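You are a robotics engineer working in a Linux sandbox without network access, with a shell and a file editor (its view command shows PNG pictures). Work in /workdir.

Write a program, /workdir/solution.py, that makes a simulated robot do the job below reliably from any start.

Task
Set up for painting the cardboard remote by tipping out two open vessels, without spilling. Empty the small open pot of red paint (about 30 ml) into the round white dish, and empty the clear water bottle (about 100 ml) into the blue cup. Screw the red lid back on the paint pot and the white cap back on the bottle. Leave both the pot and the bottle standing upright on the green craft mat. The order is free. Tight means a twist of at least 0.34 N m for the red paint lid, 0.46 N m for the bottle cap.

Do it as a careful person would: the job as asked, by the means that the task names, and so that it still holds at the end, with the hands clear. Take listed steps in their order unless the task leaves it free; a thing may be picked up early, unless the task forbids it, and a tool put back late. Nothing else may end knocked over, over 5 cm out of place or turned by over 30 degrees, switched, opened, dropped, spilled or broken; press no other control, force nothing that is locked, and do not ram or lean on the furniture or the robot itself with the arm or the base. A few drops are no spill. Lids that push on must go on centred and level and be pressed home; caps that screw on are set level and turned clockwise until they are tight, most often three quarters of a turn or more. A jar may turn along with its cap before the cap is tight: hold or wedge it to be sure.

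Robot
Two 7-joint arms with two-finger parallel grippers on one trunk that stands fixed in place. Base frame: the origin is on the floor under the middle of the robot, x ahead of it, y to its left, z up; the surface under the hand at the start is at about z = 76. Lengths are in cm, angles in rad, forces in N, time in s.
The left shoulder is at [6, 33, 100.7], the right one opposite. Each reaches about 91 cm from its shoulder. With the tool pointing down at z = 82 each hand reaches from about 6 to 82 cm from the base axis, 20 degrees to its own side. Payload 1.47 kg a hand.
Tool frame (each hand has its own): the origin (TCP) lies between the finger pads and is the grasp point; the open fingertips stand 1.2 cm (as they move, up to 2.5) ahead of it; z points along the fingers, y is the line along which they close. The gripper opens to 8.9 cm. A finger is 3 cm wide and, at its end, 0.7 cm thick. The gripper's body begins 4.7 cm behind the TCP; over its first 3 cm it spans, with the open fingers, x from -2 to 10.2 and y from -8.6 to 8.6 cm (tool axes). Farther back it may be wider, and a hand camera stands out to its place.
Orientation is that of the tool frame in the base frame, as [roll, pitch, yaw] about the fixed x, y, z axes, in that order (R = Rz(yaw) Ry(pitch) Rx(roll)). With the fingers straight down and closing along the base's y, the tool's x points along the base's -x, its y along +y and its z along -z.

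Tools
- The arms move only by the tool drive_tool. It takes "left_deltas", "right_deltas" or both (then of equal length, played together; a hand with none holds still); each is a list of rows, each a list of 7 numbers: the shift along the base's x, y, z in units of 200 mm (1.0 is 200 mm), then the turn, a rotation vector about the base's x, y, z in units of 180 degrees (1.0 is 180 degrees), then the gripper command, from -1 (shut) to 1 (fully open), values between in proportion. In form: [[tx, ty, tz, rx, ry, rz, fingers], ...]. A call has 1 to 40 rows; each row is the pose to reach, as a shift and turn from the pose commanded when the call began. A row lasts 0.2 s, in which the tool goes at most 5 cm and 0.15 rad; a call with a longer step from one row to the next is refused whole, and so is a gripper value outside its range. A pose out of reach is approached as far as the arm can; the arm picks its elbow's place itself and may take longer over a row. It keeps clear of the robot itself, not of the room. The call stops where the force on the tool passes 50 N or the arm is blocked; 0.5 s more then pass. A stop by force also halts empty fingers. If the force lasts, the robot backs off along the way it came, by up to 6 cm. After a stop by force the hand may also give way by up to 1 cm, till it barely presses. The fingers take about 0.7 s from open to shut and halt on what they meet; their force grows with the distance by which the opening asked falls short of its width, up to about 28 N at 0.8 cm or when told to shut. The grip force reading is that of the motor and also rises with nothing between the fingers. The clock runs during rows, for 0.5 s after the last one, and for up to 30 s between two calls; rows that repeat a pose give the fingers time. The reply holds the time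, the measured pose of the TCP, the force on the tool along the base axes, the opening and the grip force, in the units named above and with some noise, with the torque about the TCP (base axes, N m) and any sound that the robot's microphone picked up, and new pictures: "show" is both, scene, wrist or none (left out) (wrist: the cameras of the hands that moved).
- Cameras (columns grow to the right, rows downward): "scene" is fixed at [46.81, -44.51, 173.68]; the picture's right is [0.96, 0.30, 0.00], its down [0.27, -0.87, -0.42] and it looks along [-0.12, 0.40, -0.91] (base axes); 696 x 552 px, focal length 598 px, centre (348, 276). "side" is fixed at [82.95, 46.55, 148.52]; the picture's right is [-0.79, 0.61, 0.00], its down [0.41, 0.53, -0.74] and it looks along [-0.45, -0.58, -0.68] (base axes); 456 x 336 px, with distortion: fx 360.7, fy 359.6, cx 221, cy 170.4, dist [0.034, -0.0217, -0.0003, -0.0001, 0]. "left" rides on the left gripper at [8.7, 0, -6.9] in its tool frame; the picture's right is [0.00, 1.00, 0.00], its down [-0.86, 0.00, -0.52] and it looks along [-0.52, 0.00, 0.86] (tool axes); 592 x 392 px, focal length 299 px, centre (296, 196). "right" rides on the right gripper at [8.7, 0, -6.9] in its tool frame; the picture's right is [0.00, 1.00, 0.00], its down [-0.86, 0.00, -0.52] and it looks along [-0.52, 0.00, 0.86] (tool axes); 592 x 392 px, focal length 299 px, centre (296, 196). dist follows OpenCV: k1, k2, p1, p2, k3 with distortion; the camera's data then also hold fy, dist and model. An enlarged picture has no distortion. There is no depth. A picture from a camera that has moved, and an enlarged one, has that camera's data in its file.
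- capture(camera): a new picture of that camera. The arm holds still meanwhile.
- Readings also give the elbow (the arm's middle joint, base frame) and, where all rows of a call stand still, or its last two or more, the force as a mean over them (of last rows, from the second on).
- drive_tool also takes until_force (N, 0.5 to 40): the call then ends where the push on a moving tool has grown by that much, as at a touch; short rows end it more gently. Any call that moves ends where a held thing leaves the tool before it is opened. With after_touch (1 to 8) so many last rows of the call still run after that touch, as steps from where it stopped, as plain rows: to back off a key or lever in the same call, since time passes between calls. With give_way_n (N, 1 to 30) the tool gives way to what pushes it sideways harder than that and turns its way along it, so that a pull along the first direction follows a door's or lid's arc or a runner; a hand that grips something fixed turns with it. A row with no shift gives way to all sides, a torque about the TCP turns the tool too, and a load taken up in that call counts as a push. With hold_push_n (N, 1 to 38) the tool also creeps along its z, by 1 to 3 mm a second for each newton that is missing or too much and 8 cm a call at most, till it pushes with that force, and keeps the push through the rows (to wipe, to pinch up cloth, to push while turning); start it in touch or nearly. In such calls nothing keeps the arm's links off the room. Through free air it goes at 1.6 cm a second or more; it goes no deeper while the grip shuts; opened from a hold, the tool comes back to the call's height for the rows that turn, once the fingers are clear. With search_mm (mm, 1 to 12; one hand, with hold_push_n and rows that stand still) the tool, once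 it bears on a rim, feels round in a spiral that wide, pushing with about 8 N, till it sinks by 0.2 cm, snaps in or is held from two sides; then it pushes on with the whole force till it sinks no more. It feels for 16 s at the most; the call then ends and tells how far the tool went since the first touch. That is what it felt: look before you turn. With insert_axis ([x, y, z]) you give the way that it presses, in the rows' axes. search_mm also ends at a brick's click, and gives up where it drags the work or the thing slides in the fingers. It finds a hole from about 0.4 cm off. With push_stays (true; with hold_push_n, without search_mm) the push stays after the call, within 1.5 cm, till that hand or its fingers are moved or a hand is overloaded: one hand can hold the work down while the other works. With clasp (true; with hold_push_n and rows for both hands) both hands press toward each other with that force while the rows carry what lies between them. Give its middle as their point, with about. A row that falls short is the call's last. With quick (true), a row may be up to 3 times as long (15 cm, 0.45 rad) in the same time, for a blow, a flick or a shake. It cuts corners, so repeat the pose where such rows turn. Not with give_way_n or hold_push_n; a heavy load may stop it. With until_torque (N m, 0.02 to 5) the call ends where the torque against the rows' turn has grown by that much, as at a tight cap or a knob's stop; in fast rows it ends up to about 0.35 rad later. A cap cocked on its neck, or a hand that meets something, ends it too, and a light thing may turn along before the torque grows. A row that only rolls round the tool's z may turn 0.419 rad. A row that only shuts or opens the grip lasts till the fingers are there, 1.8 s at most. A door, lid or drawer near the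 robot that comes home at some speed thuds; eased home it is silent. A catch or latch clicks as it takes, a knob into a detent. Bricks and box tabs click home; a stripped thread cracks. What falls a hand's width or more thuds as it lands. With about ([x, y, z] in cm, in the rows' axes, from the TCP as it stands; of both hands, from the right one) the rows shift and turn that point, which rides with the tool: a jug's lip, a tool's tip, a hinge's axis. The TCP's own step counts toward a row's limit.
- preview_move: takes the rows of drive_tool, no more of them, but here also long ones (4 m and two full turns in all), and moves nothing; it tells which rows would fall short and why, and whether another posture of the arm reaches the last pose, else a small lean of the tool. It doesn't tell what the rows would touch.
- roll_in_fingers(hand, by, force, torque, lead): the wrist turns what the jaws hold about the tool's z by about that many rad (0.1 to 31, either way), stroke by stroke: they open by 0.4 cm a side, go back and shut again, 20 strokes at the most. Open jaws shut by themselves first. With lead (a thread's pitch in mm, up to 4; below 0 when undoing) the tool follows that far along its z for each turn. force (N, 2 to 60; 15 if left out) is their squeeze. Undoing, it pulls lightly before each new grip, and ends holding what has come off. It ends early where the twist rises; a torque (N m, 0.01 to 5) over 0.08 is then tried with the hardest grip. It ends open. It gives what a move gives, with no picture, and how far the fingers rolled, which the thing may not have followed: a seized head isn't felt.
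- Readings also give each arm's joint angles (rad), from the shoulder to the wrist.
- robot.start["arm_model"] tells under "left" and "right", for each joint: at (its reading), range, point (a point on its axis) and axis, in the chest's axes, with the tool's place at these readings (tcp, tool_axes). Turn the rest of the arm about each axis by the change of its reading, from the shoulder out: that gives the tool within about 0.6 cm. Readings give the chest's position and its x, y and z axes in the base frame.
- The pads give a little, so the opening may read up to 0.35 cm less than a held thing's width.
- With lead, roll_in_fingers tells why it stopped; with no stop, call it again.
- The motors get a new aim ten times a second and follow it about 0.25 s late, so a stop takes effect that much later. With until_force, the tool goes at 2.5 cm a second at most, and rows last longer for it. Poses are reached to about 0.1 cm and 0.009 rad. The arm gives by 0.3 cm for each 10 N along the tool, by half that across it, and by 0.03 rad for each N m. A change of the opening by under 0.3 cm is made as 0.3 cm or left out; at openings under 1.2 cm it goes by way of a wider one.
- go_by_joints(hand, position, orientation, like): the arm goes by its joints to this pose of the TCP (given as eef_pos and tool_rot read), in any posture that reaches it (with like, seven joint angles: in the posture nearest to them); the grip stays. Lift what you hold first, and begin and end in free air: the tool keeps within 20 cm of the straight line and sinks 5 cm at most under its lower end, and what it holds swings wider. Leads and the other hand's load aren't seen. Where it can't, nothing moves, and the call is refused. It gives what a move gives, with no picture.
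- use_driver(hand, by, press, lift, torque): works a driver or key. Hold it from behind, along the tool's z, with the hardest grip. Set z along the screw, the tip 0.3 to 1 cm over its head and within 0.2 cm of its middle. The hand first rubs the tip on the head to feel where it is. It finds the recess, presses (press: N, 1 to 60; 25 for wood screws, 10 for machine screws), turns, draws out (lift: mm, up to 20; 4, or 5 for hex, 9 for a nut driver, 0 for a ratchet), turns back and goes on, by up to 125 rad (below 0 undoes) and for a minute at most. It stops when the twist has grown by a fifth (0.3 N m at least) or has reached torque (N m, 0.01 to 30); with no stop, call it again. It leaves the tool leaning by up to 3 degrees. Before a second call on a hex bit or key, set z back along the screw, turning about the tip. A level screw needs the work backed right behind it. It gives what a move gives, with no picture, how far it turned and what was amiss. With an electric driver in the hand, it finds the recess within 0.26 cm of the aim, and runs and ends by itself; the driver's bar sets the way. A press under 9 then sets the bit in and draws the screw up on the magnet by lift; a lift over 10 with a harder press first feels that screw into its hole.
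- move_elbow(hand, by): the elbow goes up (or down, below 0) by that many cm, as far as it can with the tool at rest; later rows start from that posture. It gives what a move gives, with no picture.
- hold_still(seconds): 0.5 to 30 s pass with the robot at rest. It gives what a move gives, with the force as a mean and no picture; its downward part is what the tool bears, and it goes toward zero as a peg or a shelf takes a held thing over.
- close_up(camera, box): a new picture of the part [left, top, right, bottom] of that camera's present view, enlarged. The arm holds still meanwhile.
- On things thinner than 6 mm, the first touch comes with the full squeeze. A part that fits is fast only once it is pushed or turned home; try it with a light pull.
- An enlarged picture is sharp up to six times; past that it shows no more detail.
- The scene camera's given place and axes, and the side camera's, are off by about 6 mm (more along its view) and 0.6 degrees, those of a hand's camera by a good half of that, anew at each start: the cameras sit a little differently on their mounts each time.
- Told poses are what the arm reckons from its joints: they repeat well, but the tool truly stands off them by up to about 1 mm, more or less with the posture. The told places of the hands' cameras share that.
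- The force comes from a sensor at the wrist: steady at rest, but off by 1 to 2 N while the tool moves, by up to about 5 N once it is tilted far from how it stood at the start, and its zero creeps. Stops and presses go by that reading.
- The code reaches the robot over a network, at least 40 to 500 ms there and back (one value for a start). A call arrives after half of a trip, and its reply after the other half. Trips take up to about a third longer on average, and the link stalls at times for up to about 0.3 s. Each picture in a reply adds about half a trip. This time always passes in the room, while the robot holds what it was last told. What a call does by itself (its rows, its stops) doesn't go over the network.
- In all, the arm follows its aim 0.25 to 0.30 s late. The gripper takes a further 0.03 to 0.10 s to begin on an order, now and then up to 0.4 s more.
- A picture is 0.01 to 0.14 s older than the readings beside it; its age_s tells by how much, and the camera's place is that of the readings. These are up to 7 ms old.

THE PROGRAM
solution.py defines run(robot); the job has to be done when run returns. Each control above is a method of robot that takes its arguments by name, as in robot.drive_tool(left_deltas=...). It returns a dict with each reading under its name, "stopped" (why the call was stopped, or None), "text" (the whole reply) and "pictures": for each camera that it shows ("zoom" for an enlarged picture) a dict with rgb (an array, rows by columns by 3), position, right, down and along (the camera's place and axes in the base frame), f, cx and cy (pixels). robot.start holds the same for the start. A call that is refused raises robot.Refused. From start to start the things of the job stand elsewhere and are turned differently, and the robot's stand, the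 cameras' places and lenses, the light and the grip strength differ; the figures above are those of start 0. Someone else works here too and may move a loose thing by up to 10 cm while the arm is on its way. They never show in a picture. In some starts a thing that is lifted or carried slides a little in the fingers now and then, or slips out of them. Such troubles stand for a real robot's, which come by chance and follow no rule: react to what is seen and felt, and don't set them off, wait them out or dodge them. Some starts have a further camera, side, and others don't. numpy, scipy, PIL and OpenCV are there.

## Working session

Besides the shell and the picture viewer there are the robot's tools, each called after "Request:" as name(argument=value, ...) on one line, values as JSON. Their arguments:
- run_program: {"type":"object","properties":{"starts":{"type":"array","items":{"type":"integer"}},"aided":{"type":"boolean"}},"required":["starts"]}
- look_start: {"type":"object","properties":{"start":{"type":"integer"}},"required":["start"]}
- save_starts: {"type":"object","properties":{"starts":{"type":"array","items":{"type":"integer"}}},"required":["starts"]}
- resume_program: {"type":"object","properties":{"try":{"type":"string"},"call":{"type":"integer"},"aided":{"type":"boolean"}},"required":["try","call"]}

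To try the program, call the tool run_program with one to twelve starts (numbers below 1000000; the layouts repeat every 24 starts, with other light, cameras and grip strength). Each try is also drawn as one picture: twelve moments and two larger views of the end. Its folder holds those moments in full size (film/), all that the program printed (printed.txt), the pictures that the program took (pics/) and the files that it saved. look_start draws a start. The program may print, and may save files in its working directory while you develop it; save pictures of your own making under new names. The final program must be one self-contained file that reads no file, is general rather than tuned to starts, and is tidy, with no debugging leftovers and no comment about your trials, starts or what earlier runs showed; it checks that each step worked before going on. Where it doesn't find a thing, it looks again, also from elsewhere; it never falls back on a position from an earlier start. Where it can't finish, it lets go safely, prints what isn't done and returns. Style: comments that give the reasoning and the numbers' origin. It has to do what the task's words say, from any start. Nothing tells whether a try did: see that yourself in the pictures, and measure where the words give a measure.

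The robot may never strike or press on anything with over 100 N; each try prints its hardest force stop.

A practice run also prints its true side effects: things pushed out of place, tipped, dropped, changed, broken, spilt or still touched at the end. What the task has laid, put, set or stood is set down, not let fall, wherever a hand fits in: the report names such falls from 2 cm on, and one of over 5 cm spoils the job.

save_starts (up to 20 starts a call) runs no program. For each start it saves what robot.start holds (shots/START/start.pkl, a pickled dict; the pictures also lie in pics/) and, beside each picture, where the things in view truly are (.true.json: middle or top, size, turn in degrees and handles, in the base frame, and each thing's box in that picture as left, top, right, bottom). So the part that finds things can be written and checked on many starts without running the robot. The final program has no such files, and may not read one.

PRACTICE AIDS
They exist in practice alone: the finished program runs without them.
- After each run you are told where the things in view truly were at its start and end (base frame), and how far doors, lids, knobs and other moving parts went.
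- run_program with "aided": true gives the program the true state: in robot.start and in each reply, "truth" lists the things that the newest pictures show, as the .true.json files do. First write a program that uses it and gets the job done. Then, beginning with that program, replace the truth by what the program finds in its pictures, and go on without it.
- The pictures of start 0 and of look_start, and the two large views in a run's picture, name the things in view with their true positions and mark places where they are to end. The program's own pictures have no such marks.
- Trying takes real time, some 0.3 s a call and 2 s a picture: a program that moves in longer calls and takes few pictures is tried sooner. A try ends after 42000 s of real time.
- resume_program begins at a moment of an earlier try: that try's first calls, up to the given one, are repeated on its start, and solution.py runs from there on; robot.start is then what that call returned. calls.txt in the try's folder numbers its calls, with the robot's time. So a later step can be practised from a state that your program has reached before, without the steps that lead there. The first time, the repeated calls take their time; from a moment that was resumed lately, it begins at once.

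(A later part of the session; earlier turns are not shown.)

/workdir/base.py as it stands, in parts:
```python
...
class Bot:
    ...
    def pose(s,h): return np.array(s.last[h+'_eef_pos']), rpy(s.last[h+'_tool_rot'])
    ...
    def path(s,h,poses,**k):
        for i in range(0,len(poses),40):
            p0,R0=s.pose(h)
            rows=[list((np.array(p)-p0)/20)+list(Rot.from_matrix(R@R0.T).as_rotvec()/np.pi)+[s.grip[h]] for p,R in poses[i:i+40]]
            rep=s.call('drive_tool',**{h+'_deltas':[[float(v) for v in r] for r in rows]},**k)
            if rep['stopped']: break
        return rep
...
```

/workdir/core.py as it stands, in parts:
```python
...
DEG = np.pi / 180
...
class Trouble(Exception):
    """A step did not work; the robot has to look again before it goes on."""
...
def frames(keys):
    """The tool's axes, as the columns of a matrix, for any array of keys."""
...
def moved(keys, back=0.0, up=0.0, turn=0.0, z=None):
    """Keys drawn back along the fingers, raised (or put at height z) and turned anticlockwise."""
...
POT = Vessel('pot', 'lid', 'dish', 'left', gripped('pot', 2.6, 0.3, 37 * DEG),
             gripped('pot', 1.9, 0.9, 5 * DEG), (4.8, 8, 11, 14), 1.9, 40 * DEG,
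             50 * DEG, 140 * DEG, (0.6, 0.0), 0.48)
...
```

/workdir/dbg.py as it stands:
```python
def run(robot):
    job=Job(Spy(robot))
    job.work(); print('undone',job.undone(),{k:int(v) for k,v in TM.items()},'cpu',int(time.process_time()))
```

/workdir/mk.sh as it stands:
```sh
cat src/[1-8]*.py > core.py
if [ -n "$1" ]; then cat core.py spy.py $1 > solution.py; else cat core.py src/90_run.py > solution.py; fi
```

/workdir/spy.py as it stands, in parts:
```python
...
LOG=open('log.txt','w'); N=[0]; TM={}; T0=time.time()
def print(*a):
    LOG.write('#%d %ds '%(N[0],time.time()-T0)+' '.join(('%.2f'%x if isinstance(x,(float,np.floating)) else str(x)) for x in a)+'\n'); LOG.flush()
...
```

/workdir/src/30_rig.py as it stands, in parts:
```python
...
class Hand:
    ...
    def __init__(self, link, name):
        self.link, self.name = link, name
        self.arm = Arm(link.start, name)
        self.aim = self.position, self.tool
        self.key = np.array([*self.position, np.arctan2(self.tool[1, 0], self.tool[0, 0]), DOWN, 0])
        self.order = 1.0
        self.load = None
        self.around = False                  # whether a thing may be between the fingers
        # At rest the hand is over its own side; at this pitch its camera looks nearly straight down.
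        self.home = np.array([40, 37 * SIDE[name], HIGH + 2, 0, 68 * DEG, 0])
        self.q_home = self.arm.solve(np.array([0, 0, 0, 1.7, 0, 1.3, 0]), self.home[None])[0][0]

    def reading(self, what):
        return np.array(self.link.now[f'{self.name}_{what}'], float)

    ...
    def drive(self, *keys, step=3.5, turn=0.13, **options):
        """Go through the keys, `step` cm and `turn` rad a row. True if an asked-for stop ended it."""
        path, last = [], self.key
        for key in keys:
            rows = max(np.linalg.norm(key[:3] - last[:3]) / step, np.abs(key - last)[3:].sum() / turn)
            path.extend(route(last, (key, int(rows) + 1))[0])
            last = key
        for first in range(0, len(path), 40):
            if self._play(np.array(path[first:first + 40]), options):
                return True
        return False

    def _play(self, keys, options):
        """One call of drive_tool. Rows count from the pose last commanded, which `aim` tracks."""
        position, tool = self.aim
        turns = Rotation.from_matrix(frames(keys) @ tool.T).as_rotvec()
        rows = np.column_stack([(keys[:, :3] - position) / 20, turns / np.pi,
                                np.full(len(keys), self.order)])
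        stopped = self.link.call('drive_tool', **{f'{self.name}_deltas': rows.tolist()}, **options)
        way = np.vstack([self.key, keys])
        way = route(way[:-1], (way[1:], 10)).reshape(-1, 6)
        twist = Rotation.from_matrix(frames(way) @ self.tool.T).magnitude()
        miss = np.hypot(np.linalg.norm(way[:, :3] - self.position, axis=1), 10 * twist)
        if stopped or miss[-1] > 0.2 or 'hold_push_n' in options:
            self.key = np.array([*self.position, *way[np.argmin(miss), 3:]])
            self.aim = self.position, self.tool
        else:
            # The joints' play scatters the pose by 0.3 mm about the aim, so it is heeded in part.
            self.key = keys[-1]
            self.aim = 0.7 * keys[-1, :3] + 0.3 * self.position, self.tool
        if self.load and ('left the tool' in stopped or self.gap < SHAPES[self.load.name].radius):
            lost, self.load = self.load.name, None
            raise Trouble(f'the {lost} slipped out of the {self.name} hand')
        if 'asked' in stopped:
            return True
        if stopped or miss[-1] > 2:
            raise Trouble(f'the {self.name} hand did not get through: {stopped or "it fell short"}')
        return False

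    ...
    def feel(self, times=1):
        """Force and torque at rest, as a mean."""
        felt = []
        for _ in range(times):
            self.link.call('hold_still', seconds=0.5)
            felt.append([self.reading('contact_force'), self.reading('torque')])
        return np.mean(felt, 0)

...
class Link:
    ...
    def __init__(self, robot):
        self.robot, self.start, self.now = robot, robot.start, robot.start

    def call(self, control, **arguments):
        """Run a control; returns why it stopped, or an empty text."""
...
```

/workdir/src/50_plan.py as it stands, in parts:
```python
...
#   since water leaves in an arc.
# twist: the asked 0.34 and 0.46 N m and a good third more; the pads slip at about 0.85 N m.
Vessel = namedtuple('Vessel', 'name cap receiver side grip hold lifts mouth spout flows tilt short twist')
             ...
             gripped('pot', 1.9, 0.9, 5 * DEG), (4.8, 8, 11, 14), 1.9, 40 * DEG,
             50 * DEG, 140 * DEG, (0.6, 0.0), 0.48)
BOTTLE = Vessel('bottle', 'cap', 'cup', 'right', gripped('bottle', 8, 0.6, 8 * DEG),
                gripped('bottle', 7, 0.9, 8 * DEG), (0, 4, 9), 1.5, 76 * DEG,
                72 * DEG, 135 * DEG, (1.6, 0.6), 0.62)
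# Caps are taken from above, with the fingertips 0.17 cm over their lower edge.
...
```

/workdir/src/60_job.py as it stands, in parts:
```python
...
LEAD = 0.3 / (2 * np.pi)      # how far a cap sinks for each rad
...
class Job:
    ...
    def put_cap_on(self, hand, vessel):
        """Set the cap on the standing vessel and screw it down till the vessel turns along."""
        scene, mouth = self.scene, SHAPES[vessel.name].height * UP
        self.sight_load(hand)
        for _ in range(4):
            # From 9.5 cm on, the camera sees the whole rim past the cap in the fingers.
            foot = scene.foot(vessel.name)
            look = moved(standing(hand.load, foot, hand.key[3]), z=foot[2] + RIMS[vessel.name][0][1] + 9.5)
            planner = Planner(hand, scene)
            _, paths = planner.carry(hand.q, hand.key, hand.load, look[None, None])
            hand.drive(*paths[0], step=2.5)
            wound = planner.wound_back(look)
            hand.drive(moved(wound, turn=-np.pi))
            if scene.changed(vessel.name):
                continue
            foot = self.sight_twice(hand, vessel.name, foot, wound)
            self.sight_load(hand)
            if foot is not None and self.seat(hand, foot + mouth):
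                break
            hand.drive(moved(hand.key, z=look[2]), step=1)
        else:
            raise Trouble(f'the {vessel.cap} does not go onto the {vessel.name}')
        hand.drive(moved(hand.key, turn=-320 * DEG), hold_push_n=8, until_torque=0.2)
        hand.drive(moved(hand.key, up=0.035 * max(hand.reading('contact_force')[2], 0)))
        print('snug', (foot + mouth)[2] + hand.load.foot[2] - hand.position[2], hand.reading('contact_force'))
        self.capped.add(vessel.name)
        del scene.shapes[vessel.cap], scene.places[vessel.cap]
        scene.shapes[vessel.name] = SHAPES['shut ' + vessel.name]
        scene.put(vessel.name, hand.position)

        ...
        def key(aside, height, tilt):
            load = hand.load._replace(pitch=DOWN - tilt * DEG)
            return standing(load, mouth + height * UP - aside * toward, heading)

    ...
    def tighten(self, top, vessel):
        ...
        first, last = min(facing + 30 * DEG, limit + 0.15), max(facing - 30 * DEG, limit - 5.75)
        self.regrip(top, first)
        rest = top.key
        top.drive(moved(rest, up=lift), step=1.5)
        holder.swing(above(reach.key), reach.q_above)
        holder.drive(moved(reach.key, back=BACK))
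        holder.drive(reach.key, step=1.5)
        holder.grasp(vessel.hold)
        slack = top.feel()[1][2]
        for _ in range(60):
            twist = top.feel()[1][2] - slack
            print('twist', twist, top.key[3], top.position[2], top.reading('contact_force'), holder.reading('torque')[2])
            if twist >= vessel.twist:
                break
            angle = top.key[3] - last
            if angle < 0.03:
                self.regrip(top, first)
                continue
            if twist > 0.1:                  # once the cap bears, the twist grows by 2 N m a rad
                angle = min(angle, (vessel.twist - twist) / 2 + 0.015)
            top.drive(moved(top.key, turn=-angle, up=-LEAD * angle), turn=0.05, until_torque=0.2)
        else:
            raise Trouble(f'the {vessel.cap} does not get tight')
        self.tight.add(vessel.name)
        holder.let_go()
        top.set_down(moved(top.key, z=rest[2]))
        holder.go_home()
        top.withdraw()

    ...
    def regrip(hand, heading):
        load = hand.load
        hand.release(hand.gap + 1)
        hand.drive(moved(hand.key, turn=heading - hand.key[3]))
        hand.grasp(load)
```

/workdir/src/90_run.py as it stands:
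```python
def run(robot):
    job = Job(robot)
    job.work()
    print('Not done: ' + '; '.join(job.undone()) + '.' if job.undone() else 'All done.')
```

```bash
cd /workdir; for s in 26 27; do echo == $s; cut -c1-230 runs/018_start$s/log.txt; cat runs/018_start$s/printed.txt; done
```

```text
== 26
#18 67s survey bottle 0.2 dish 0.1 cap 0.1 lid 0.2 cup 0.3 pot 0.6 mat area 663 real 67
#18 68s plan pour 0.94 heads -90.00 -100.00
#30 137s    true pot world [32.7 28.3 78.7] -> left [ 0.05 -0.03  0.3 ] tilt 0 yaw -125.00
#31 138s in hand pot [ 1.78  0.29 -0.86] 0.92 0.86
#31 138s plan pour 0.94 heads -90.00 -100.00
#33 152s in hand pot [ 1.77  0.3  -0.87] 0.92 0.86
#50 799s lighter 0.20
#51 800s red 0.09
#52 802s in hand pot [ 2.61  0.26 -1.63] 1.06 0.69
#56 847s    true pot left [ 0.05 -0.03  0.3 ] -> world [62. 14. 79.] tilt 0 yaw -87.00
#59 861s plan top 0.95 [35.9  18.24 83.5   0.26  1.57  0.  ]
#68 894s sight lid [35.96 18.16 76.  ] [35.96 17.85 76.  ] [36.2  18.43 76.  ] 0.83 0.89
#71 906s    true lid world [36.1 18.2 76.6] -> left [-0.04  0.03  1.9 ] tilt 0 yaw -84.00
#72 907s in hand lid [-0.61  0.27  1.85] 0.93 0.84
#81 967s sight pot [61.98 13.98 76.3 ] [61.62 13.93 76.3 ] [62.32 13.99 76.3 ] 0.92 0.95
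#82 968s in hand lid [-0.62  0.25  1.85] 0.93 0.81
#84 986s depth 0.54
#85 1035s    true pot world [62. 14. 79.] -> world [62.1 13.6 79. ] tilt 0 yaw -142.00
#86 1046s    true pot world [62.1 13.6 79. ] -> world [61.9 13.8 79. ] tilt 0 yaw -164.00
#87 1051s    true pot world [61.9 13.8 79. ] -> world [61.9 14.1 79. ] tilt 0 yaw -164.00
#87 1051s snug 0.84 [ 0.7 -2.   4.7]
#88 1059s    true lid left [-0.04  0.03  1.9 ] -> world [61.9 14.1 81.5] tilt 0 yaw -100.00
#91 1086s    true lid world [61.9 14.1 81.5] -> left [ 0.1  -0.01  1.85] tilt 0 yaw -100.00
#92 1096s    true pot world [61.9 14.1 79. ] -> world [61.9 14.1 87. ] tilt 0 yaw -164.00
#96 1139s    true pot world [61.9 14.1 87. ] -> right [0.81 0.04 0.86] tilt 0 yaw -164.00
#96 1139s    true lid left [ 0.1  -0.01  1.85] -> right [ 3.3  -0.04  0.68] tilt 0 yaw -100.00
#98 1144s twist 0.01 2.44 91.32 [ 0.4 -0.2  0. ] -0.29
#99 1150s    STOP stopped in row 3 (left hand): the torque grew by the amount asked; the commanded pose is now the measured one
#100 1156s twist -0.23 2.34 91.28 [-0.5 -0.2 -0.3] -0.07
#101 1162s    STOP stopped in row 3 (left hand): the torque grew by the amount asked; the commanded pose is now the measured one
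#102 1165s twist -0.17 2.31 91.28 [-0.3 -0.6  0. ] -0.13
#103 1172s    STOP stopped in row 3 (left hand): the torque grew by the amount asked; the commanded pose is now the measured one
#104 1176s twist -0.17 2.28 91.26 [-0.4 -0.6  0. ] -0.14
#105 1181s    STOP stopped in row 3 (left hand): the torque grew by the amount asked; the commanded pose is now the measured one
#106 1186s twist -0.35 2.25 91.22 [-0.9 -0.3  0. ] 0.04
#107 1191s    STOP stopped in row 3 (left hand): the torque grew by the amount asked; the commanded pose is now the measured one
#108 1195s twist -0.28 2.23 91.27 [-0.9 -0.4 -0.2] -0.02
#109 1201s    STOP stopped in row 3 (left hand): the torque grew by the amount asked; the commanded pose is now the measured one
#110 1207s twist -0.41 2.19 91.24 [-0.6 -0.1  0.2] 0.10
#111 1214s    STOP stopped in row 3 (left hand): the torque grew by the amount asked; the commanded pose is now the measured one
#112 1220s twist -0.39 2.16 91.23 [-1.1 -0.4  0.1] 0.07
#113 1226s    STOP stopped in row 3 (left hand): the torque grew by the amount asked; the commanded pose is now the measured one
#114 1232s twist -0.47 2.13 91.25 [-0.4  0.5  0.1] 0.13
#115 1238s    STOP stopped in row 3 (left hand): the torque grew by the amount asked; the commanded pose is now the measured one
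#116 1245s twist -0.45 2.09 91.24 [-2.4 -0.2  0.3] 0.12
#117 1250s    STOP stopped in row 3 (left hand): the torque grew by the amount asked; the commanded pose is now the measured one
#118 1256s twist -0.40 2.05 91.25 [-1.5 -0.5  0.2] 0.08
#119 1263s    STOP stopped in row 3 (left hand): the torque grew by the amount asked; the commanded pose is now the measured one
#120 1267s twist -0.24 2.03 91.23 [-0.4 -0.2  0. ] -0.07
#121 1272s    STOP stopped in row 3 (left hand): the torque grew by the amount asked; the commanded pose is now the measured one
#122 1276s twist -0.32 2.00 91.23 [-1.3 -0.8  0.3] 0.02
#123 1282s    STOP stopped in row 3 (left hand): the torque grew by the amount asked; the commanded pose is now the measured one
#124 1287s twist -0.16 1.97 91.21 [-0.1 -0.3 -0.6] -0.14
#125 1292s    STOP stopped in row 3 (left hand): the torque grew by the amount asked; the commanded pose is now the measured one
#126 1296s twist -0.23 1.95 91.18 [-1.1 -0.7 -0.4] -0.07
#127 1302s    STOP stopped in row 3 (left hand): the torque grew by the amount asked; the commanded pose is now the measured one
#128 1307s twist -0.32 1.93 91.18 [-1.2 -0.3  0. ] 0.00
#129 1312s    STOP stopped in row 3 (left hand): the torque grew by the amount asked; the commanded pose is now the measured one
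#130 1318s twist -0.43 1.89 91.19 [-0.6 -0.4  0.1] 0.11
#131 1325s    STOP stopped in row 3 (left hand): the torque grew by the amount asked; the commanded pose is now the measured one
#132 1330s twist -0.34 1.87 91.22 [-0.9 -0.5 -0.5] 0.01
#133 1337s    STOP stopped in row 3 (left hand): the torque grew by the amount asked; the commanded pose is now the measured one
#134 1342s twist -0.12 1.84 91.23 [-0.3 -0.3 -0.1] -0.20
#135 1350s    STOP stopped in row 3 (left hand): the torque grew by the amount asked; the commanded pose is now the measured one
#136 1355s twist 0.04 1.83 91.20 [ 0.3 -0.4 -0.4] -0.35
#137 1361s    STOP stopped in row 2 (left hand): the torque grew by the amount asked; the commanded pose is now the measured one
#138 1366s twist 0.06 1.82 91.15 [ 0.3 -0.1 -0.3] -0.40
#139 1371s    STOP stopped in row 2 (left hand): the torque grew by the amount asked; the commanded pose is now the measured one
#140 1376s twist 0.14 1.80 91.18 [ 0.1 -0.5 -0.6] -0.46
#141 1381s    STOP stopped in row 2 (left hand): the torque grew by the amount asked; the commanded pose is now the measured one
#142 1387s twist 0.04 1.79 91.16 [ 0.3 -0.4 -0.3] -0.34
#143 1392s    STOP stopped in row 2 (left hand): the torque grew by the amount asked; the commanded pose is now the measured one
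#144 1396s twist 0.06 1.78 91.09 [ 0.  -0.4  0. ] -0.37
#145 1401s    STOP stopped in row 2 (left hand): the torque grew by the amount asked; the commanded pose is now the measured one
#146 1406s twist 0.13 1.76 91.13 [ 0.5 -0.1 -0.3] -0.43
#147 1411s    STOP stopped in row 2 (left hand): the torque grew by the amount asked; the commanded pose is now the measured one
#148 1416s twist 0.08 1.75 91.12 [ 0.8 -0.3 -0.1] -0.38
#149 1421s    STOP stopped in row 2 (left hand): the torque grew by the amount asked; the commanded pose is now the measured one
#150 1425s twist 0.04 1.74 91.10 [ 0.4 -0.4  0. ] -0.35
#151 1431s    STOP stopped in row 2 (left hand): the torque grew by the amount asked; the commanded pose is now the measured one
#152 1435s twist 0.06 1.72 91.05 [-0.1  0.   0.1] -0.38
#153 1443s    STOP stopped in row 3 (left hand): the torque grew by the amount asked; the commanded pose is now the measured one
#154 1447s twist -0.08 1.67 91.03 [-0.1 -0.6 -0.2] -0.23
#155 1455s    STOP stopped in row 3 (left hand): the torque grew by the amount asked; the commanded pose is now the measured one
#156 1461s twist -0.45 1.64 91.06 [-0.4 -1.2 -0.2] 0.11
#157 1471s    STOP stopped in row 3 (left hand): the torque grew by the amount asked; the commanded pose is now the measured one
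#158 1476s    true lid right [ 3.3  -0.04  0.68] -> right [3.12 0.04 0.46] tilt 1 yaw -147.00
#158 1476s twist -0.36 1.61 91.08 [-0.7 -0.7  0. ] 0.01
#159 1484s    STOP stopped in row 3 (left hand): the torque grew by the amount asked; the commanded pose is now the measured one
#160 1490s twist -0.51 1.58 91.06 [-0.1  0.4 -0.4] 0.17
#161 1500s    STOP stopped in row 3 (left hand): the torque grew by the amount asked; the commanded pose is now the measured one
#162 1509s twist -0.49 1.55 91.06 [-0.6 -1.9  0. ] 0.14
#163 1517s    STOP stopped in row 3 (left hand): the torque grew by the amount asked; the commanded pose is now the measured one
#164 1523s twist -0.10 1.52 91.00 [ 0.5 -0.4 -0.4] -0.24
#165 1530s    STOP stopped in row 2 (left hand): the torque grew by the amount asked; the commanded pose is now the measured one
#166 1534s twist 0.02 1.51 91.02 [ 0.5 -0.4  0.1] -0.35
#167 1539s    STOP stopped in row 2 (left hand): the torque grew by the amount asked; the commanded pose is now the measured one
#168 1543s twist 0.09 1.49 91.01 [ 0.7 -0.6 -0.4] -0.43
#169 1548s    STOP stopped in row 2 (left hand): the torque grew by the amount asked; the commanded pose is now the measured one
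#170 1553s twist 0.00 1.48 90.99 [ 0.5 -0.8 -0.1] -0.35
#171 1559s    STOP stopped in row 2 (left hand): the torque grew by the amount asked; the commanded pose is now the measured one
#172 1565s twist 0.05 1.47 90.95 [ 0.5 -0.2 -0.3] -0.38
#173 1571s    STOP stopped in row 2 (left hand): the torque grew by the amount asked; the commanded pose is now the measured one
#174 1577s twist 0.23 1.46 90.94 [ 0.6 -0.4  0. ] -0.57
#175 1581s    STOP stopped in row 2 (left hand): the torque grew by the amount asked; the commanded pose is now the measured one
#176 1585s twist 0.11 1.44 90.94 [ 0.4 -0.6  0.3] -0.45
#177 1590s    STOP stopped in row 1 (left hand): the torque grew by the amount asked; the commanded pose is now the measured one
#178 1594s twist 0.17 1.43 90.93 [ 0.6 -0.6 -0.4] -0.53
#179 1599s    STOP stopped in row 1 (left hand): the torque grew by the amount asked; the commanded pose is now the measured one
#180 1602s twist 0.11 1.42 90.92 [ 0.8 -0.1 -0.1] -0.46
#184 1624s twist 0.00 2.44 90.91 [0.3 0.  0.1] -0.35
#185 1630s    STOP stopped in row 2 (left hand): the torque grew by the amount asked; the commanded pose is now the measured one
#186 1635s twist -0.06 2.44 90.89 [ 0.8 -0.1  0.1] -0.30
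#187 1642s    STOP stopped in row 2 (left hand): the torque grew by the amount asked; the commanded pose is now the measured one
#188 1648s twist 0.04 2.42 90.87 [ 0.5  0.  -0.2] -0.41
#189 1655s    STOP stopped in row 2 (left hand): the torque grew by the amount asked; the commanded pose is now the measured one
#190 1660s twist 0.05 2.41 90.86 [ 0.7 -0.4  0.5] -0.42
#191 1667s    STOP stopped in row 2 (left hand): the torque grew by the amount asked; the commanded pose is now the measured one
#192 1673s twist 0.07 2.40 90.84 [ 0.3 -0.4 -0.2] -0.45
#193 1679s    STOP stopped in row 2 (left hand): the torque grew by the amount asked; the commanded pose is now the measured one
#194 1686s twist 0.07 2.39 90.82 [ 0.3 -0.3 -0.2] -0.43
#195 1693s    STOP stopped in row 2 (left hand): the torque grew by the amount asked; the commanded pose is now the measured one
#196 1699s twist 0.04 2.38 90.81 [ 0.7 -0.4 -0.2] -0.39
#197 1706s    STOP stopped in row 2 (left hand): the torque grew by the amount asked; the commanded pose is now the measured one
#198 1712s twist 0.08 2.36 90.79 [ 0.3 -0.5  0.1] -0.44
#199 1718s    STOP stopped in row 2 (left hand): the torque grew by the amount asked; the commanded pose is now the measured one
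#200 1724s twist 0.07 2.36 90.78 [ 0.5 -0.3 -0.1] -0.44
#201 1730s    STOP stopped in row 2 (left hand): the torque grew by the amount asked; the commanded pose is now the measured one
#202 1734s twist 0.05 2.35 90.77 [ 0.4 -0.5 -0.2] -0.43
#203 1739s    true pot right [0.81 0.04 0.86] -> right [0.66 0.05 0.66] tilt 1 yaw 159.00
#203 1739s    STOP stopped in row 2 (left hand): the torque grew by the amount asked; the commanded pose is now the measured one
#204 1744s twist -0.02 2.34 90.73 [-0.3 -0.4 -0.1] -0.34
#205 1749s    STOP stopped in row 2 (left hand): the torque grew by the amount asked; the commanded pose is now the measured one
#206 1754s twist 0.02 2.33 90.73 [ 0.3 -0.5 -0.3] -0.36
#207 1758s    STOP stopped in row 2 (left hand): the torque grew by the amount asked; the commanded pose is now the measured one
#208 1762s twist 0.04 2.32 90.70 [ 0.4 -0.1 -0.1] -0.44
#209 1767s    STOP stopped in row 2 (left hand): the torque grew by the amount asked; the commanded pose is now the measured one
#210 1771s twist 0.09 2.31 90.68 [ 0.6 -0.1  0. ] -0.47
#211 1778s    STOP stopped in row 2 (left hand): the torque grew by the amount asked; the commanded pose is now the measured one
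#212 1784s twist 0.02 2.30 90.67 [ 0.5 -0.2  0.2] -0.38
#213 1791s    STOP stopped in row 2 (left hand): the torque grew by the amount asked; the commanded pose is now the measured one
#214 1797s twist 0.04 2.29 90.68 [ 0.6 -0.3 -0.1] -0.41
#215 1802s    STOP stopped in row 2 (left hand): the torque grew by the amount asked; the commanded pose is now the measured one
#216 1807s twist 0.01 2.27 90.71 [ 0.3 -0.6  0. ] -0.37
#217 1814s    STOP stopped in row 2 (left hand): the torque grew by the amount asked; the commanded pose is now the measured one
#218 1819s twist 0.05 2.26 90.73 [ 0.5 -0.4 -0.1] -0.43
#219 1824s    STOP stopped in row 2 (left hand): the torque grew by the amount asked; the commanded pose is now the measured one
#219 1824s Looking again: the lid does not get tight.
#220 1833s    true pot right [0.66 0.05 0.66] -> world [63.6 15.5 86.4] tilt 1 yaw 154.00
#220 1833s    true lid right [3.12 0.04 0.46] -> left [ 0.01 -0.01  1.82] tilt 1 yaw -169.00
#221 1845s Looking again: the right hand did not get through: it fell short.
#222 1849s Looking again: drive_tool was refused: row 1 steps farther than a row can; nothing moved.
#223 1853s Looking again: drive_tool was refused: row 1 steps farther than a row can; nothing moved.
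#224 1857s Looking again: drive_tool was refused: row 1 steps farther than a row can; nothing moved.
#225 1860s Looking again: drive_tool was refused: row 1 steps farther than a row can; nothing moved.
#226 1864s Looking again: drive_tool was refused: row 1 steps farther than a row can; nothing moved.
#227 1868s Looking again: drive_tool was refused: row 1 steps farther than a row can; nothing moved.
#228 1872s Looking again: drive_tool was refused: row 1 steps farther than a row can; nothing moved.
#229 1875s Looking again: drive_tool was refused: row 1 steps farther than a row can; nothing moved.
#229 1875s undone ['the pot is not closed tight', 'the bottle is not emptied', 'the bottle is not closed tight', 'the bottle is not upright on the mat'] {'drive_tool': 1376, 'go_by_joints': 74, 'capture': 27, 'close_up': 17, 'hold
== 27
#18 76s survey bottle 0.3 dish 0.1 lid 0.2 cup 0.2 cap 0.3 pot 0.3 mat area 660 real 76
#18 77s plan pour 0.94 heads -60.00 -70.00
#30 138s    true pot world [40.  40.6 78.7] -> left [ 0.06 -0.03  0.19] tilt 0 yaw -137.00
#31 140s in hand pot [ 2.28 -0.24 -1.37] 1.00 0.90
#31 140s plan pour 0.94 heads -60.00 -70.00
#32 159s    true pot left [ 0.06 -0.03  0.19] -> world [40.5 34.4 78.7] tilt 0 yaw -137.00
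#32 159s    true dish world [42.5 28.5 77.5] -> world [42.6 28.  77.5] tilt 0 yaw 17.00
#32 159s    STOP stopped in row 12 (left hand): the held thing left the tool; the commanded pose is now the measured one
#32 159s Looking again: the pot slipped out of the left hand.
#50 252s survey bottle 0.3 lid 0.2 cup 0.2 dish 0.2 cap 0.3 pot 0.1 mat area 660 real 252
#50 253s plan pour 0.94 heads -70.00 -70.00
#62 345s    true pot world [40.5 34.4 78.7] -> left [ 0.1  -0.05  0.3 ] tilt 0 yaw -137.00
#63 347s in hand pot [ 2.29 -0.2  -1.26] 1.00 0.91
#63 347s plan pour 0.94 heads -70.00 -70.00
#65 369s in hand pot [ 2.3  -0.23 -1.25] 1.00 0.89
#82 1109s lighter 0.30
#83 1111s red 0.01
#84 1113s in hand pot [ 2.3  -0.23 -1.24] 1.00 0.80
#88 1205s    true pot left [ 0.1  -0.05  0.3 ] -> world [60.1 18.  79. ] tilt 0 yaw -127.00
#91 1217s plan top 0.95 [34.04 25.7  83.5   0.26  1.57  0.  ]
#100 1249s sight lid [34.04 25.75 76.  ] [34.02 25.77 76.  ] [34.08 25.36 76.  ] 0.81 0.88
#103 1262s    true lid world [34.1 25.6 76.6] -> left [-0.03  0.03  1.88] tilt 0 yaw -84.00
#104 1264s in hand lid [-0.02 -0.19  1.39] 0.99 0.87
#113 1323s sight pot [60.   18.07 76.3 ] [60.13 18.23 76.3 ] [59.97 17.89 76.3 ] 0.89 0.95
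#114 1326s in hand lid [-0.   -0.23  1.36] 0.99 0.85
#116 1347s depth 0.53
#117 1396s    true pot world [60.1 18.  79. ] -> world [60.1 17.6 79. ] tilt 0 yaw 179.00
#118 1403s    true pot world [60.1 17.6 79. ] -> world [60.3 18.3 79. ] tilt 0 yaw 157.00
#119 1407s snug 0.81 [ 0.8 -0.4  3.6]
#120 1420s    true lid left [-0.03  0.03  1.88] -> world [60.3 18.3 81.5] tilt 0 yaw -90.00
#122 1446s    true lid world [60.3 18.3 81.5] -> left [-0.02 -0.    1.55] tilt 0 yaw -90.00
#123 1458s    true pot world [60.3 18.3 79. ] -> world [60.1 18.2 90. ] tilt 0 yaw 157.00
#127 1514s    true pot world [60.1 18.2 90. ] -> right [ 0.82 -0.19  0.77] tilt 0 yaw 157.00
#127 1514s    true lid left [-0.02 -0.    1.55] -> right [ 3.31 -0.2   0.54] tilt 0 yaw -90.00
#129 1524s twist 0.00 1.57 94.01 [ 0.2 -0.6 -0.6] 0.01
#130 1532s    STOP stopped in row 3 (left hand): the torque grew by the amount asked; the commanded pose is now the measured one
#131 1538s twist -0.20 1.47 94.02 [-0.6  0.2  0. ] 0.21
#132 1544s    STOP stopped in row 3 (left hand): the torque grew by the amount asked; the commanded pose is now the measured one
#133 1551s twist -0.25 1.44 94.03 [-0.1 -0.7 -0.9] 0.29
#134 1559s    STOP stopped in row 3 (left hand): the torque grew by the amount asked; the commanded pose is now the measured one
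#135 1566s twist -0.31 1.40 94.04 [ 0.  -0.5 -0.7] 0.32
#136 1573s    STOP stopped in row 3 (left hand): the torque grew by the amount asked; the commanded pose is now the measured one
#137 1580s twist -0.34 1.38 94.03 [-0.1 -0.6 -0.1] 0.34
#138 1588s    STOP stopped in row 3 (left hand): the torque grew by the amount asked; the commanded pose is now the measured one
#139 1594s twist -0.23 1.36 94.05 [-0.3  0.1 -0.4] 0.25
#140 1599s    STOP stopped in row 3 (left hand): the torque grew by the amount asked; the commanded pose is now the measured one
#141 1604s twist -0.38 1.33 94.03 [ 0.  -0.2 -0.4] 0.39
#142 1609s    STOP stopped in row 3 (left hand): the torque grew by the amount asked; the commanded pose is now the measured one
#143 1615s twist -0.43 1.30 94.04 [-0.5 -0.4 -0.2] 0.44
#144 1622s    STOP stopped in row 3 (left hand): the torque grew by the amount asked; the commanded pose is now the measured one
#145 1626s twist -0.27 1.27 94.03 [ 0.   0.1 -0.2] 0.28
#146 1632s    STOP stopped in row 3 (left hand): the torque grew by the amount asked; the commanded pose is now the measured one
#147 1639s twist -0.47 1.24 94.03 [-0.2  0.  -0.4] 0.49
#148 1645s    STOP stopped in row 3 (left hand): the torque grew by the amount asked; the commanded pose is now the measured one
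#149 1652s twist -0.24 1.21 94.02 [ 0.5 -0.7 -0.2] 0.25
#150 1659s    STOP stopped in row 3 (left hand): the torque grew by the amount asked; the commanded pose is now the measured one
#151 1664s twist -0.25 1.18 94.01 [ 0.1 -0.5 -0.3] 0.25
#152 1671s    STOP stopped in row 3 (left hand): the torque grew by the amount asked; the commanded pose is now the measured one
#153 1679s twist -0.39 1.16 94.01 [-0.2  0.  -0.6] 0.39
#154 1687s    STOP stopped in row 3 (left hand): the torque grew by the amount asked; the commanded pose is now the measured one
#155 1694s twist -0.40 1.13 94.02 [ 0.1 -0.4 -0.4] 0.41
#156 1702s    STOP stopped in row 3 (left hand): the torque grew by the amount asked; the commanded pose is now the measured one
#157 1709s twist -0.23 1.10 94.00 [ 0.4 -0.4 -0.6] 0.23
#158 1715s    STOP stopped in row 3 (left hand): the torque grew by the amount asked; the commanded pose is now the measured one
#159 1720s twist -0.06 1.08 93.98 [ 0.3 -0.6 -0.4] 0.10
#160 1725s    STOP stopped in row 3 (left hand): the torque grew by the amount asked; the commanded pose is now the measured one
#161 1731s twist 0.06 1.07 93.97 [ 0.6 -1.5 -0.4] -0.05
#162 1737s    STOP stopped in row 2 (left hand): the torque grew by the amount asked; the commanded pose is now the measured one
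#163 1744s twist -0.24 1.05 93.95 [-0.3 -0.2 -0.3] 0.24
#164 1752s    STOP stopped in row 3 (left hand): the torque grew by the amount asked; the commanded pose is now the measured one
#165 1759s twist -0.18 1.02 93.94 [ 0.2 -0.8  0.2] 0.16
#166 1767s    STOP stopped in row 3 (left hand): the torque grew by the amount asked; the commanded pose is now the measured one
#167 1774s twist -0.21 1.00 93.93 [-0.2 -0.5  0. ] 0.22
#168 1782s    STOP stopped in row 3 (left hand): the torque grew by the amount asked; the commanded pose is now the measured one
#169 1789s twist -0.08 0.98 93.93 [ 0.4 -1.2  0. ] 0.08
#170 1796s    STOP stopped in row 3 (left hand): the torque grew by the amount asked; the commanded pose is now the measured one
#171 1804s twist -0.24 0.96 93.92 [-0.2 -0.3 -0.5] 0.24
#172 1810s    STOP stopped in row 3 (left hand): the torque grew by the amount asked; the commanded pose is now the measured one
#173 1815s twist 0.06 0.95 93.91 [ 0.  -1.3 -0.5] -0.05
#174 1819s    STOP stopped in row 2 (left hand): the torque grew by the amount asked; the commanded pose is now the measured one
#175 1826s twist 0.15 0.94 93.91 [ 0.5 -1.6  0.1] -0.12
#176 1833s    STOP stopped in row 2 (left hand): the torque grew by the amount asked; the commanded pose is now the measured one
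#177 1840s twist 0.05 0.92 93.90 [ 0.2 -1.2  0. ] -0.03
#178 1846s    STOP stopped in row 2 (left hand): the torque grew by the amount asked; the commanded pose is now the measured one
#179 1853s twist 0.02 0.91 93.88 [ 0.  -0.9 -0.4] -0.01
#180 1860s    STOP stopped in row 2 (left hand): the torque grew by the amount asked; the commanded pose is now the measured one
#181 1867s twist 0.17 0.89 93.87 [ 0.5 -1.2 -0.3] -0.14
#182 1874s    STOP stopped in row 2 (left hand): the torque grew by the amount asked; the commanded pose is now the measured one
#183 1880s twist 0.09 0.88 93.87 [-0.2 -1.5 -0.2] -0.03
#184 1887s    STOP stopped in row 2 (left hand): the torque grew by the amount asked; the commanded pose is now the measured one
#185 1893s twist 0.18 0.87 93.85 [ 0.8 -1.2 -0.5] -0.17
#186 1900s    STOP stopped in row 3 (left hand): the torque grew by the amount asked; the commanded pose is now the measured one
#187 1908s twist -0.06 0.85 93.84 [ 0.1 -1.  -0.4] 0.06
#188 1915s    STOP stopped in row 2 (left hand): the torque grew by the amount asked; the commanded pose is now the measured one
#189 1922s twist 0.16 0.84 93.83 [-0.2 -1.1 -0.4] -0.19
#190 1928s    STOP stopped in row 2 (left hand): the torque grew by the amount asked; the commanded pose is now the measured one
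#191 1934s twist 0.05 0.83 93.82 [ 0.5 -0.9 -0.2] -0.06
#192 1940s    STOP stopped in row 3 (left hand): the torque grew by the amount asked; the commanded pose is now the measured one
#193 1946s twist 0.04 0.81 93.80 [ 0.6 -1.2 -0.5] -0.03
#194 1951s    STOP stopped in row 2 (left hand): the torque grew by the amount asked; the commanded pose is now the measured one
#195 1957s twist 0.20 0.80 93.80 [ 1.3 -2.  -0.6] -0.17
#196 1965s    STOP stopped in row 2 (left hand): the torque grew by the amount asked; the commanded pose is now the measured one
#197 1972s twist 0.04 0.79 93.79 [ 1.1 -1.6 -0.7] -0.04
#198 1980s    STOP stopped in row 2 (left hand): the torque grew by the amount asked; the commanded pose is now the measured one
#199 1986s twist -0.04 0.78 93.79 [ 0.2 -1.3 -0.5] 0.07
#200 1993s    STOP stopped in row 2 (left hand): the torque grew by the amount asked; the commanded pose is now the measured one
#201 2000s twist 0.05 0.76 93.78 [ 0.  -1.5 -0.4] -0.05
#202 2007s    STOP stopped in row 2 (left hand): the torque grew by the amount asked; the commanded pose is now the measured one
#203 2013s twist 0.00 0.74 93.76 [ 0.5 -0.9 -0.6] 0.02
#204 2020s    STOP stopped in row 2 (left hand): the torque grew by the amount asked; the commanded pose is now the measured one
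#205 2027s twist 0.24 0.73 93.76 [ 0.3 -1.4 -0.5] -0.25
#206 2033s    STOP stopped in row 2 (left hand): the torque grew by the amount asked; the commanded pose is now the measured one
#207 2039s twist -0.09 0.71 93.76 [ 0.5 -0.9 -0.5] 0.10
#208 2046s    STOP stopped in row 3 (left hand): the torque grew by the amount asked; the commanded pose is now the measured one
#209 2054s twist -0.12 0.70 93.76 [ 0.4 -1.2 -0.3] 0.12
#210 2062s    STOP stopped in row 3 (left hand): the torque grew by the amount asked; the commanded pose is now the measured one
#211 2066s twist -0.08 0.69 93.79 [ 0.5 -1.6 -0.6] 0.10
#212 2072s    STOP stopped in row 2 (left hand): the torque grew by the amount asked; the commanded pose is now the measured one
#213 2079s twist -0.01 0.68 93.79 [ 0.2 -1.6 -0.7] 0.00
#214 2084s    STOP stopped in row 2 (left hand): the torque grew by the amount asked; the commanded pose is now the measured one
#215 2089s twist 0.05 0.67 93.79 [ 0.3 -1.6 -0.9] -0.08
#216 2096s    STOP stopped in row 2 (left hand): the torque grew by the amount asked; the commanded pose is now the measured one
#217 2103s twist -0.14 0.64 93.78 [-0.4 -1.  -0.1] 0.13
#218 2109s    STOP stopped in row 3 (left hand): the torque grew by the amount asked; the commanded pose is now the measured one
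#219 2116s twist -0.01 0.63 93.79 [ 0.3 -1.4 -0.8] 0.02
#220 2123s    STOP stopped in row 2 (left hand): the torque grew by the amount asked; the commanded pose is now the measured one
#221 2130s twist 0.22 0.62 93.78 [ 0.2 -1.6 -0.1] -0.22
#222 2137s    STOP stopped in row 2 (left hand): the torque grew by the amount asked; the commanded pose is now the measured one
#223 2145s twist -0.36 0.60 93.78 [-0.9 -0.8 -0.7] 0.38
#224 2153s    STOP stopped in row 2 (left hand): the torque grew by the amount asked; the commanded pose is now the measured one
#225 2158s twist 0.04 0.58 93.78 [ 0.  -1.1 -0.2] -0.03
#226 2164s    STOP stopped in row 2 (left hand): the torque grew by the amount asked; the commanded pose is now the measured one
#227 2170s twist 0.21 0.56 93.79 [-0.2 -1.2 -1.1] -0.21
#228 2175s    STOP stopped in row 1 (left hand): the torque grew by the amount asked; the commanded pose is now the measured one
#229 2182s twist 0.09 0.55 93.77 [ 0.6 -1.8 -0.5] -0.11
#233 2204s twist 0.00 1.57 93.78 [-0.4 -0.8 -0.5] 0.00
#234 2209s    STOP stopped in row 2 (left hand): the torque grew by the amount asked; the commanded pose is now the measured one
#235 2213s twist -0.34 1.56 93.78 [ 0.  -0.4 -0.8] 0.37
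#236 2220s    STOP stopped in row 3 (left hand): the torque grew by the amount asked; the commanded pose is now the measured one
#237 2224s twist -0.22 1.53 93.78 [ 0.6 -0.5 -0.8] 0.23
#238 2230s    STOP stopped in row 3 (left hand): the torque grew by the amount asked; the commanded pose is now the measured one
#239 2236s twist 0.06 1.51 93.78 [ 0.7 -0.9 -0.6] -0.02
#240 2241s    STOP stopped in row 2 (left hand): the torque grew by the amount asked; the commanded pose is now the measured one
#241 2246s twist 0.07 1.50 93.79 [ 0.1 -1.3 -0.1] -0.05
#242 2250s    STOP stopped in row 2 (left hand): the torque grew by the amount asked; the commanded pose is now the measured one
#243 2255s twist 0.00 1.49 93.78 [ 0.3 -0.8 -0.7] 0.03
#244 2260s    STOP stopped in row 2 (left hand): the torque grew by the amount asked; the commanded pose is now the measured one
#245 2266s twist 0.23 1.48 93.75 [ 0.1 -1.1 -0.8] -0.20
#246 2272s    STOP stopped in row 2 (left hand): the torque grew by the amount asked; the commanded pose is now the measured one
#247 2276s twist 0.01 1.48 93.75 [-0.4 -0.5 -0.6] 0.01
#248 2281s    STOP stopped in row 2 (left hand): the torque grew by the amount asked; the commanded pose is now the measured one
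#249 2288s twist 0.03 1.47 93.75 [ 0.  -0.9 -0.7] -0.01
#250 2295s    STOP stopped in row 2 (left hand): the torque grew by the amount asked; the commanded pose is now the measured one
#250 2295s Looking again: the lid does not get tight.
#251 2302s    true pot right [ 0.82 -0.19  0.77] -> world [60.6 18.1 89.7] tilt 2 yaw 118.00
#251 2302s    true lid right [ 3.31 -0.2   0.54] -> left [-0.02  0.06  1.54] tilt 2 yaw -154.00
#252 2310s Looking again: the right hand did not get through: it fell short.
#253 2318s Looking again: drive_tool was refused: row 1 steps farther than a row can; nothing moved.
#254 2324s Looking again: drive_tool was refused: row 1 steps farther than a row can; nothing moved.
#255 2329s Looking again: drive_tool was refused: row 1 steps farther than a row can; nothing moved.
#256 2334s Looking again: drive_tool was refused: row 1 steps farther than a row can; nothing moved.
#257 2339s Looking again: drive_tool was refused: row 1 steps farther than a row can; nothing moved.
#258 2344s Looking again: drive_tool was refused: row 1 steps farther than a row can; nothing moved.
#259 2347s Looking again: drive_tool was refused: row 1 steps farther than a row can; nothing moved.
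#259 2347s undone ['the pot is not closed tight', 'the bottle is not emptied', 'the bottle is not closed tight', 'the bottle is not upright on the mat'] {'drive_tool': 1645, 'go_by_joints': 113, 'capture': 77, 'close_up': 23, 'hol
```

View /workdir/runs/018_start26/film.png

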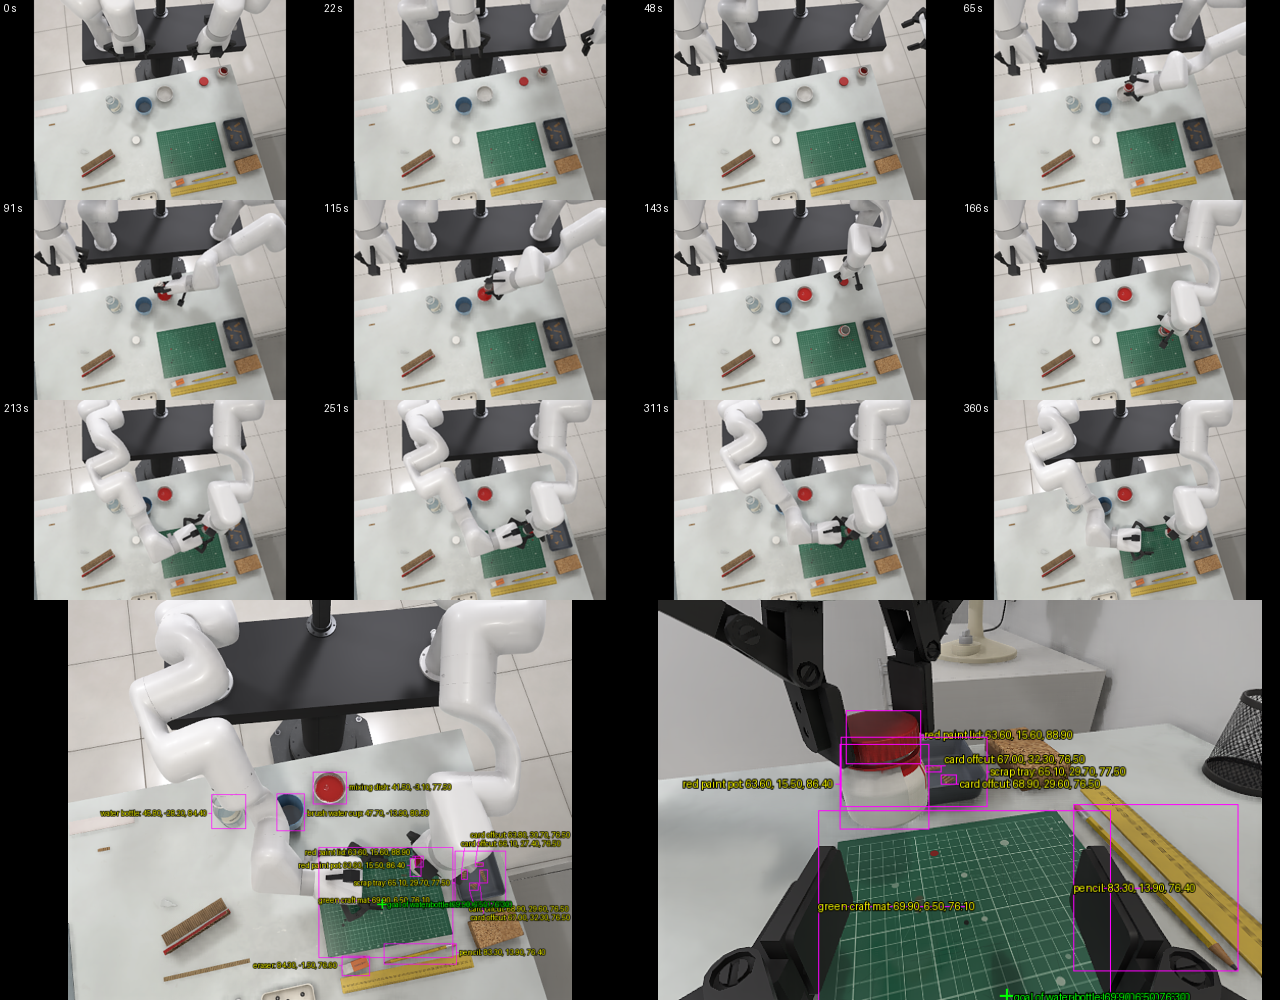

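```bash
cd /workdir && python - <<'E'
import re
p='src/60_job.py'; s=open(p).read()
a=s.index("        slack = top.feel()[1][2]\n"); b=s.index("        self.tight.add(vessel.name)")
s=s[:a]+'''        slack, twists = top.feel()[1][2], [0]
        # Plain steps, read at rest: a stop by torque would overshoot and then turn the cap back.
        while twists[-1] < 1.4 * vessel.twist and sum(t > 1.1 * vessel.twist for t in twists) < 4:
            if len(twists) > 40:
                raise Trouble(f'the {vessel.cap} does not get tight')
            angle = np.clip((1.4 * vessel.twist - twists[-1]) / 2, 0.04, 0.12)
            if top.key[3] - angle < last:
                self.regrip(top, first)
            top.drive(moved(top.key, turn=-angle, up=-LEAD * angle), turn=0.05)
            twists.append(top.reading('torque')[2] - slack)
        print('twists', np.array(twists), 'later', top.feel()[1][2] - slack, 'z', top.position[2] - lift, 'turned', first - top.key[3])
'''+s[b:]
s=s.replace('''        hand.drive(moved(hand.key, turn=-320 * DEG), hold_push_n=8, until_torque=0.2)
        hand.drive(moved(hand.key, up=0.035 * max(hand.reading('contact_force')[2], 0)))
''','''        hand.drive(moved(hand.key, turn=-320 * DEG), turn=0.142, hold_push_n=8, until_torque=0.2)
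        for _ in range(3):                   # take the push off; the arm gives 0.03 cm a newton
            push = hand.reading('contact_force')[2]
            if push > 1.5:
                hand.drive(moved(hand.key, up=0.035 * push))
''')
open(p,'w').write(s)
p='src/50_plan.py'; s=open(p).read()
s=s.replace("# twist: the asked 0.34 and 0.46 N m and a good third more; the pads slip at about 0.85 N m.","# twist: what the task calls tight, in N m.")
s=s.replace("(0.6, 0.0), 0.48)","(0.6, 0.0), 0.34)").replace("(1.6, 0.6), 0.62)","(1.6, 0.6), 0.46)")
open(p,'w').write(s)
p='src/30_rig.py'; s=open(p).read()
s=s.replace('''        position, tool = self.aim
        turns = Rotation.from_matrix(frames(keys) @ tool.T).as_rotvec()
        rows = np.column_stack([(keys[:, :3] - position) / 20, turns / np.pi,
                                np.full(len(keys), self.order)])
''','''        if self.stops < self.link.stops:     # a stop makes the measured poses the commanded ones
            self.aim, self.stops = (self.position, self.tool), self.link.stops
        position, tool = self.aim
        turns = Rotation.from_matrix(frames(keys) @ tool.T).as_rotvec()
        rows = np.column_stack([(keys[:, :3] - position) / 20, turns / np.pi])
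        if np.linalg.norm(turns[0]) > 0.148 or np.linalg.norm(rows[0, :3]) > 0.24:
            rows = np.vstack([np.outer(np.arange(1, 5) / 5, rows[0]), rows])
        rows = np.column_stack([rows, np.full(len(rows), self.order)])
''')
s=s.replace('''        for first in range(0, len(path), 40):
            if self._play(np.array(path[first:first + 40]), options):''','''        for first in range(0, len(path), 36):
            if self._play(np.array(path[first:first + 36]), options):''')
s=s.replace("        self.aim = self.position, self.tool\n        self.key = np.array([*self.position, np.arctan2","        self.aim, self.stops = (self.position, self.tool), 0\n        self.key = np.array([*self.position, np.arctan2")
s=s.replace('''robot, robot.start, robot.start
''','''robot, robot.start, robot.start
        self.stops = 0
''')
s=s.replace('''        return self.now['stopped'] or \'\'''','''        self.stops += bool(self.now['stopped'])
        return self.now['stopped'] or \'\'''')
open(p,'w').write(s)
E
sed -n 84,92p runs/018_start26/calls.txt | cut -c1-300; sed -n 28,34p runs/018_start27/calls.txt | cut -c1-300; ls runs/018_start27/pics | head -50 | tr '\n' ' '; ls runs/018_start27/film
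```

```text
84 180.1 s drive_tool
85 188.8 s drive_tool
86 190.0 s drive_tool
87 190.8 s drive_tool
88 192.8 s drive_tool
89 201.5 s drive_tool
90 202.7 s drive_tool
91 204.5 s drive_tool
92 206.3 s drive_tool
28 62.2 s capture
29 66.9 s drive_tool
30 68.9 s drive_tool
31 69.3 s close_up
32 72.9 s drive_tool
33 74.6 s drive_tool
34 76.7 s drive_tool
000_left.json 000_left.png 000_right.json 000_right.png 000_scene.json 000_scene.png 000_side.json 000_side.png 008_left.json 008_left.png 011_left.json 011_left.png 015_right.json 015_right.png 017_right.json 017_right.png 020_scene.json 020_scene.png 021_right.json 021_right.png 022_left.json 022_left.png 023_side.json 023_side.png 026_scene.json 026_scene.png 027_right.json 027_right.png 028_left.json 028_left.png 029_side.json 029_side.png 032_scene.json 032_scene.png 033_right.json 033_right.png 034_left.json 034_left.png 035_side.json 035_side.png 039_zoom.json 039_zoom.png 048_left.json 048_left.png 051_left.json 051_left.png 055_right.json 055_right.png 058_right.json 058_right.png 00_0s.png
01_25s.png
02_53s.png
03_73s.png
04_96s.png
05_129s.png
06_163s.png
07_217s.png
08_265s.png
09_338s.png
10_418s.png
11_507s.png
```

```bash
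cd /workdir && sed -i 's/turn=-320 \* DEG), turn=0.142, /turn=-320 * DEG), /' src/60_job.py && sh mk.sh dbg.py && python -c "import solution" && cat grid.py && ls runs/018_start26/pics | grep zoom.png | tr '\n' ' ' && python grid.py tmp/a.png 4 400 runs/018_start27/film/03_73s.png $(ls runs/018_start26/pics/*zoom.png | head -4) $(ls runs/018_start27/pics/*zoom.png | sed -n 3,5p)
```

```text
import sys,cv2,numpy as np,os
out,cols,w=sys.argv[1],int(sys.argv[2]),int(sys.argv[3])
ims=[]
for f in sys.argv[4:]:
    im=cv2.imread(f); s=w/im.shape[1]
    im=cv2.resize(im,(w,int(im.shape[0]*s)),interpolation=cv2.INTER_AREA if s<1 else cv2.INTER_CUBIC)
    cv2.putText(im,os.path.basename(f)[:-4],(3,14),0,0.45,(0,255,255),1)
    ims.append(im)
H=max(i.shape[0] for i in ims)
ims=[np.pad(i,((0,H-i.shape[0]),(0,0),(0,0))) for i in ims]
while len(ims)%cols: ims.append(ims[0]*0)
cv2.imwrite(out,np.vstack([np.hstack(ims[i:i+cols]) for i in range(0,len(ims),cols)]))
037_zoom.png 040_zoom.png 064_zoom.png 065_zoom.png 082_zoom.png 085_zoom.png 089_zoom.png 097_zoom.png 099_zoom.png 100_zoom.png 
```

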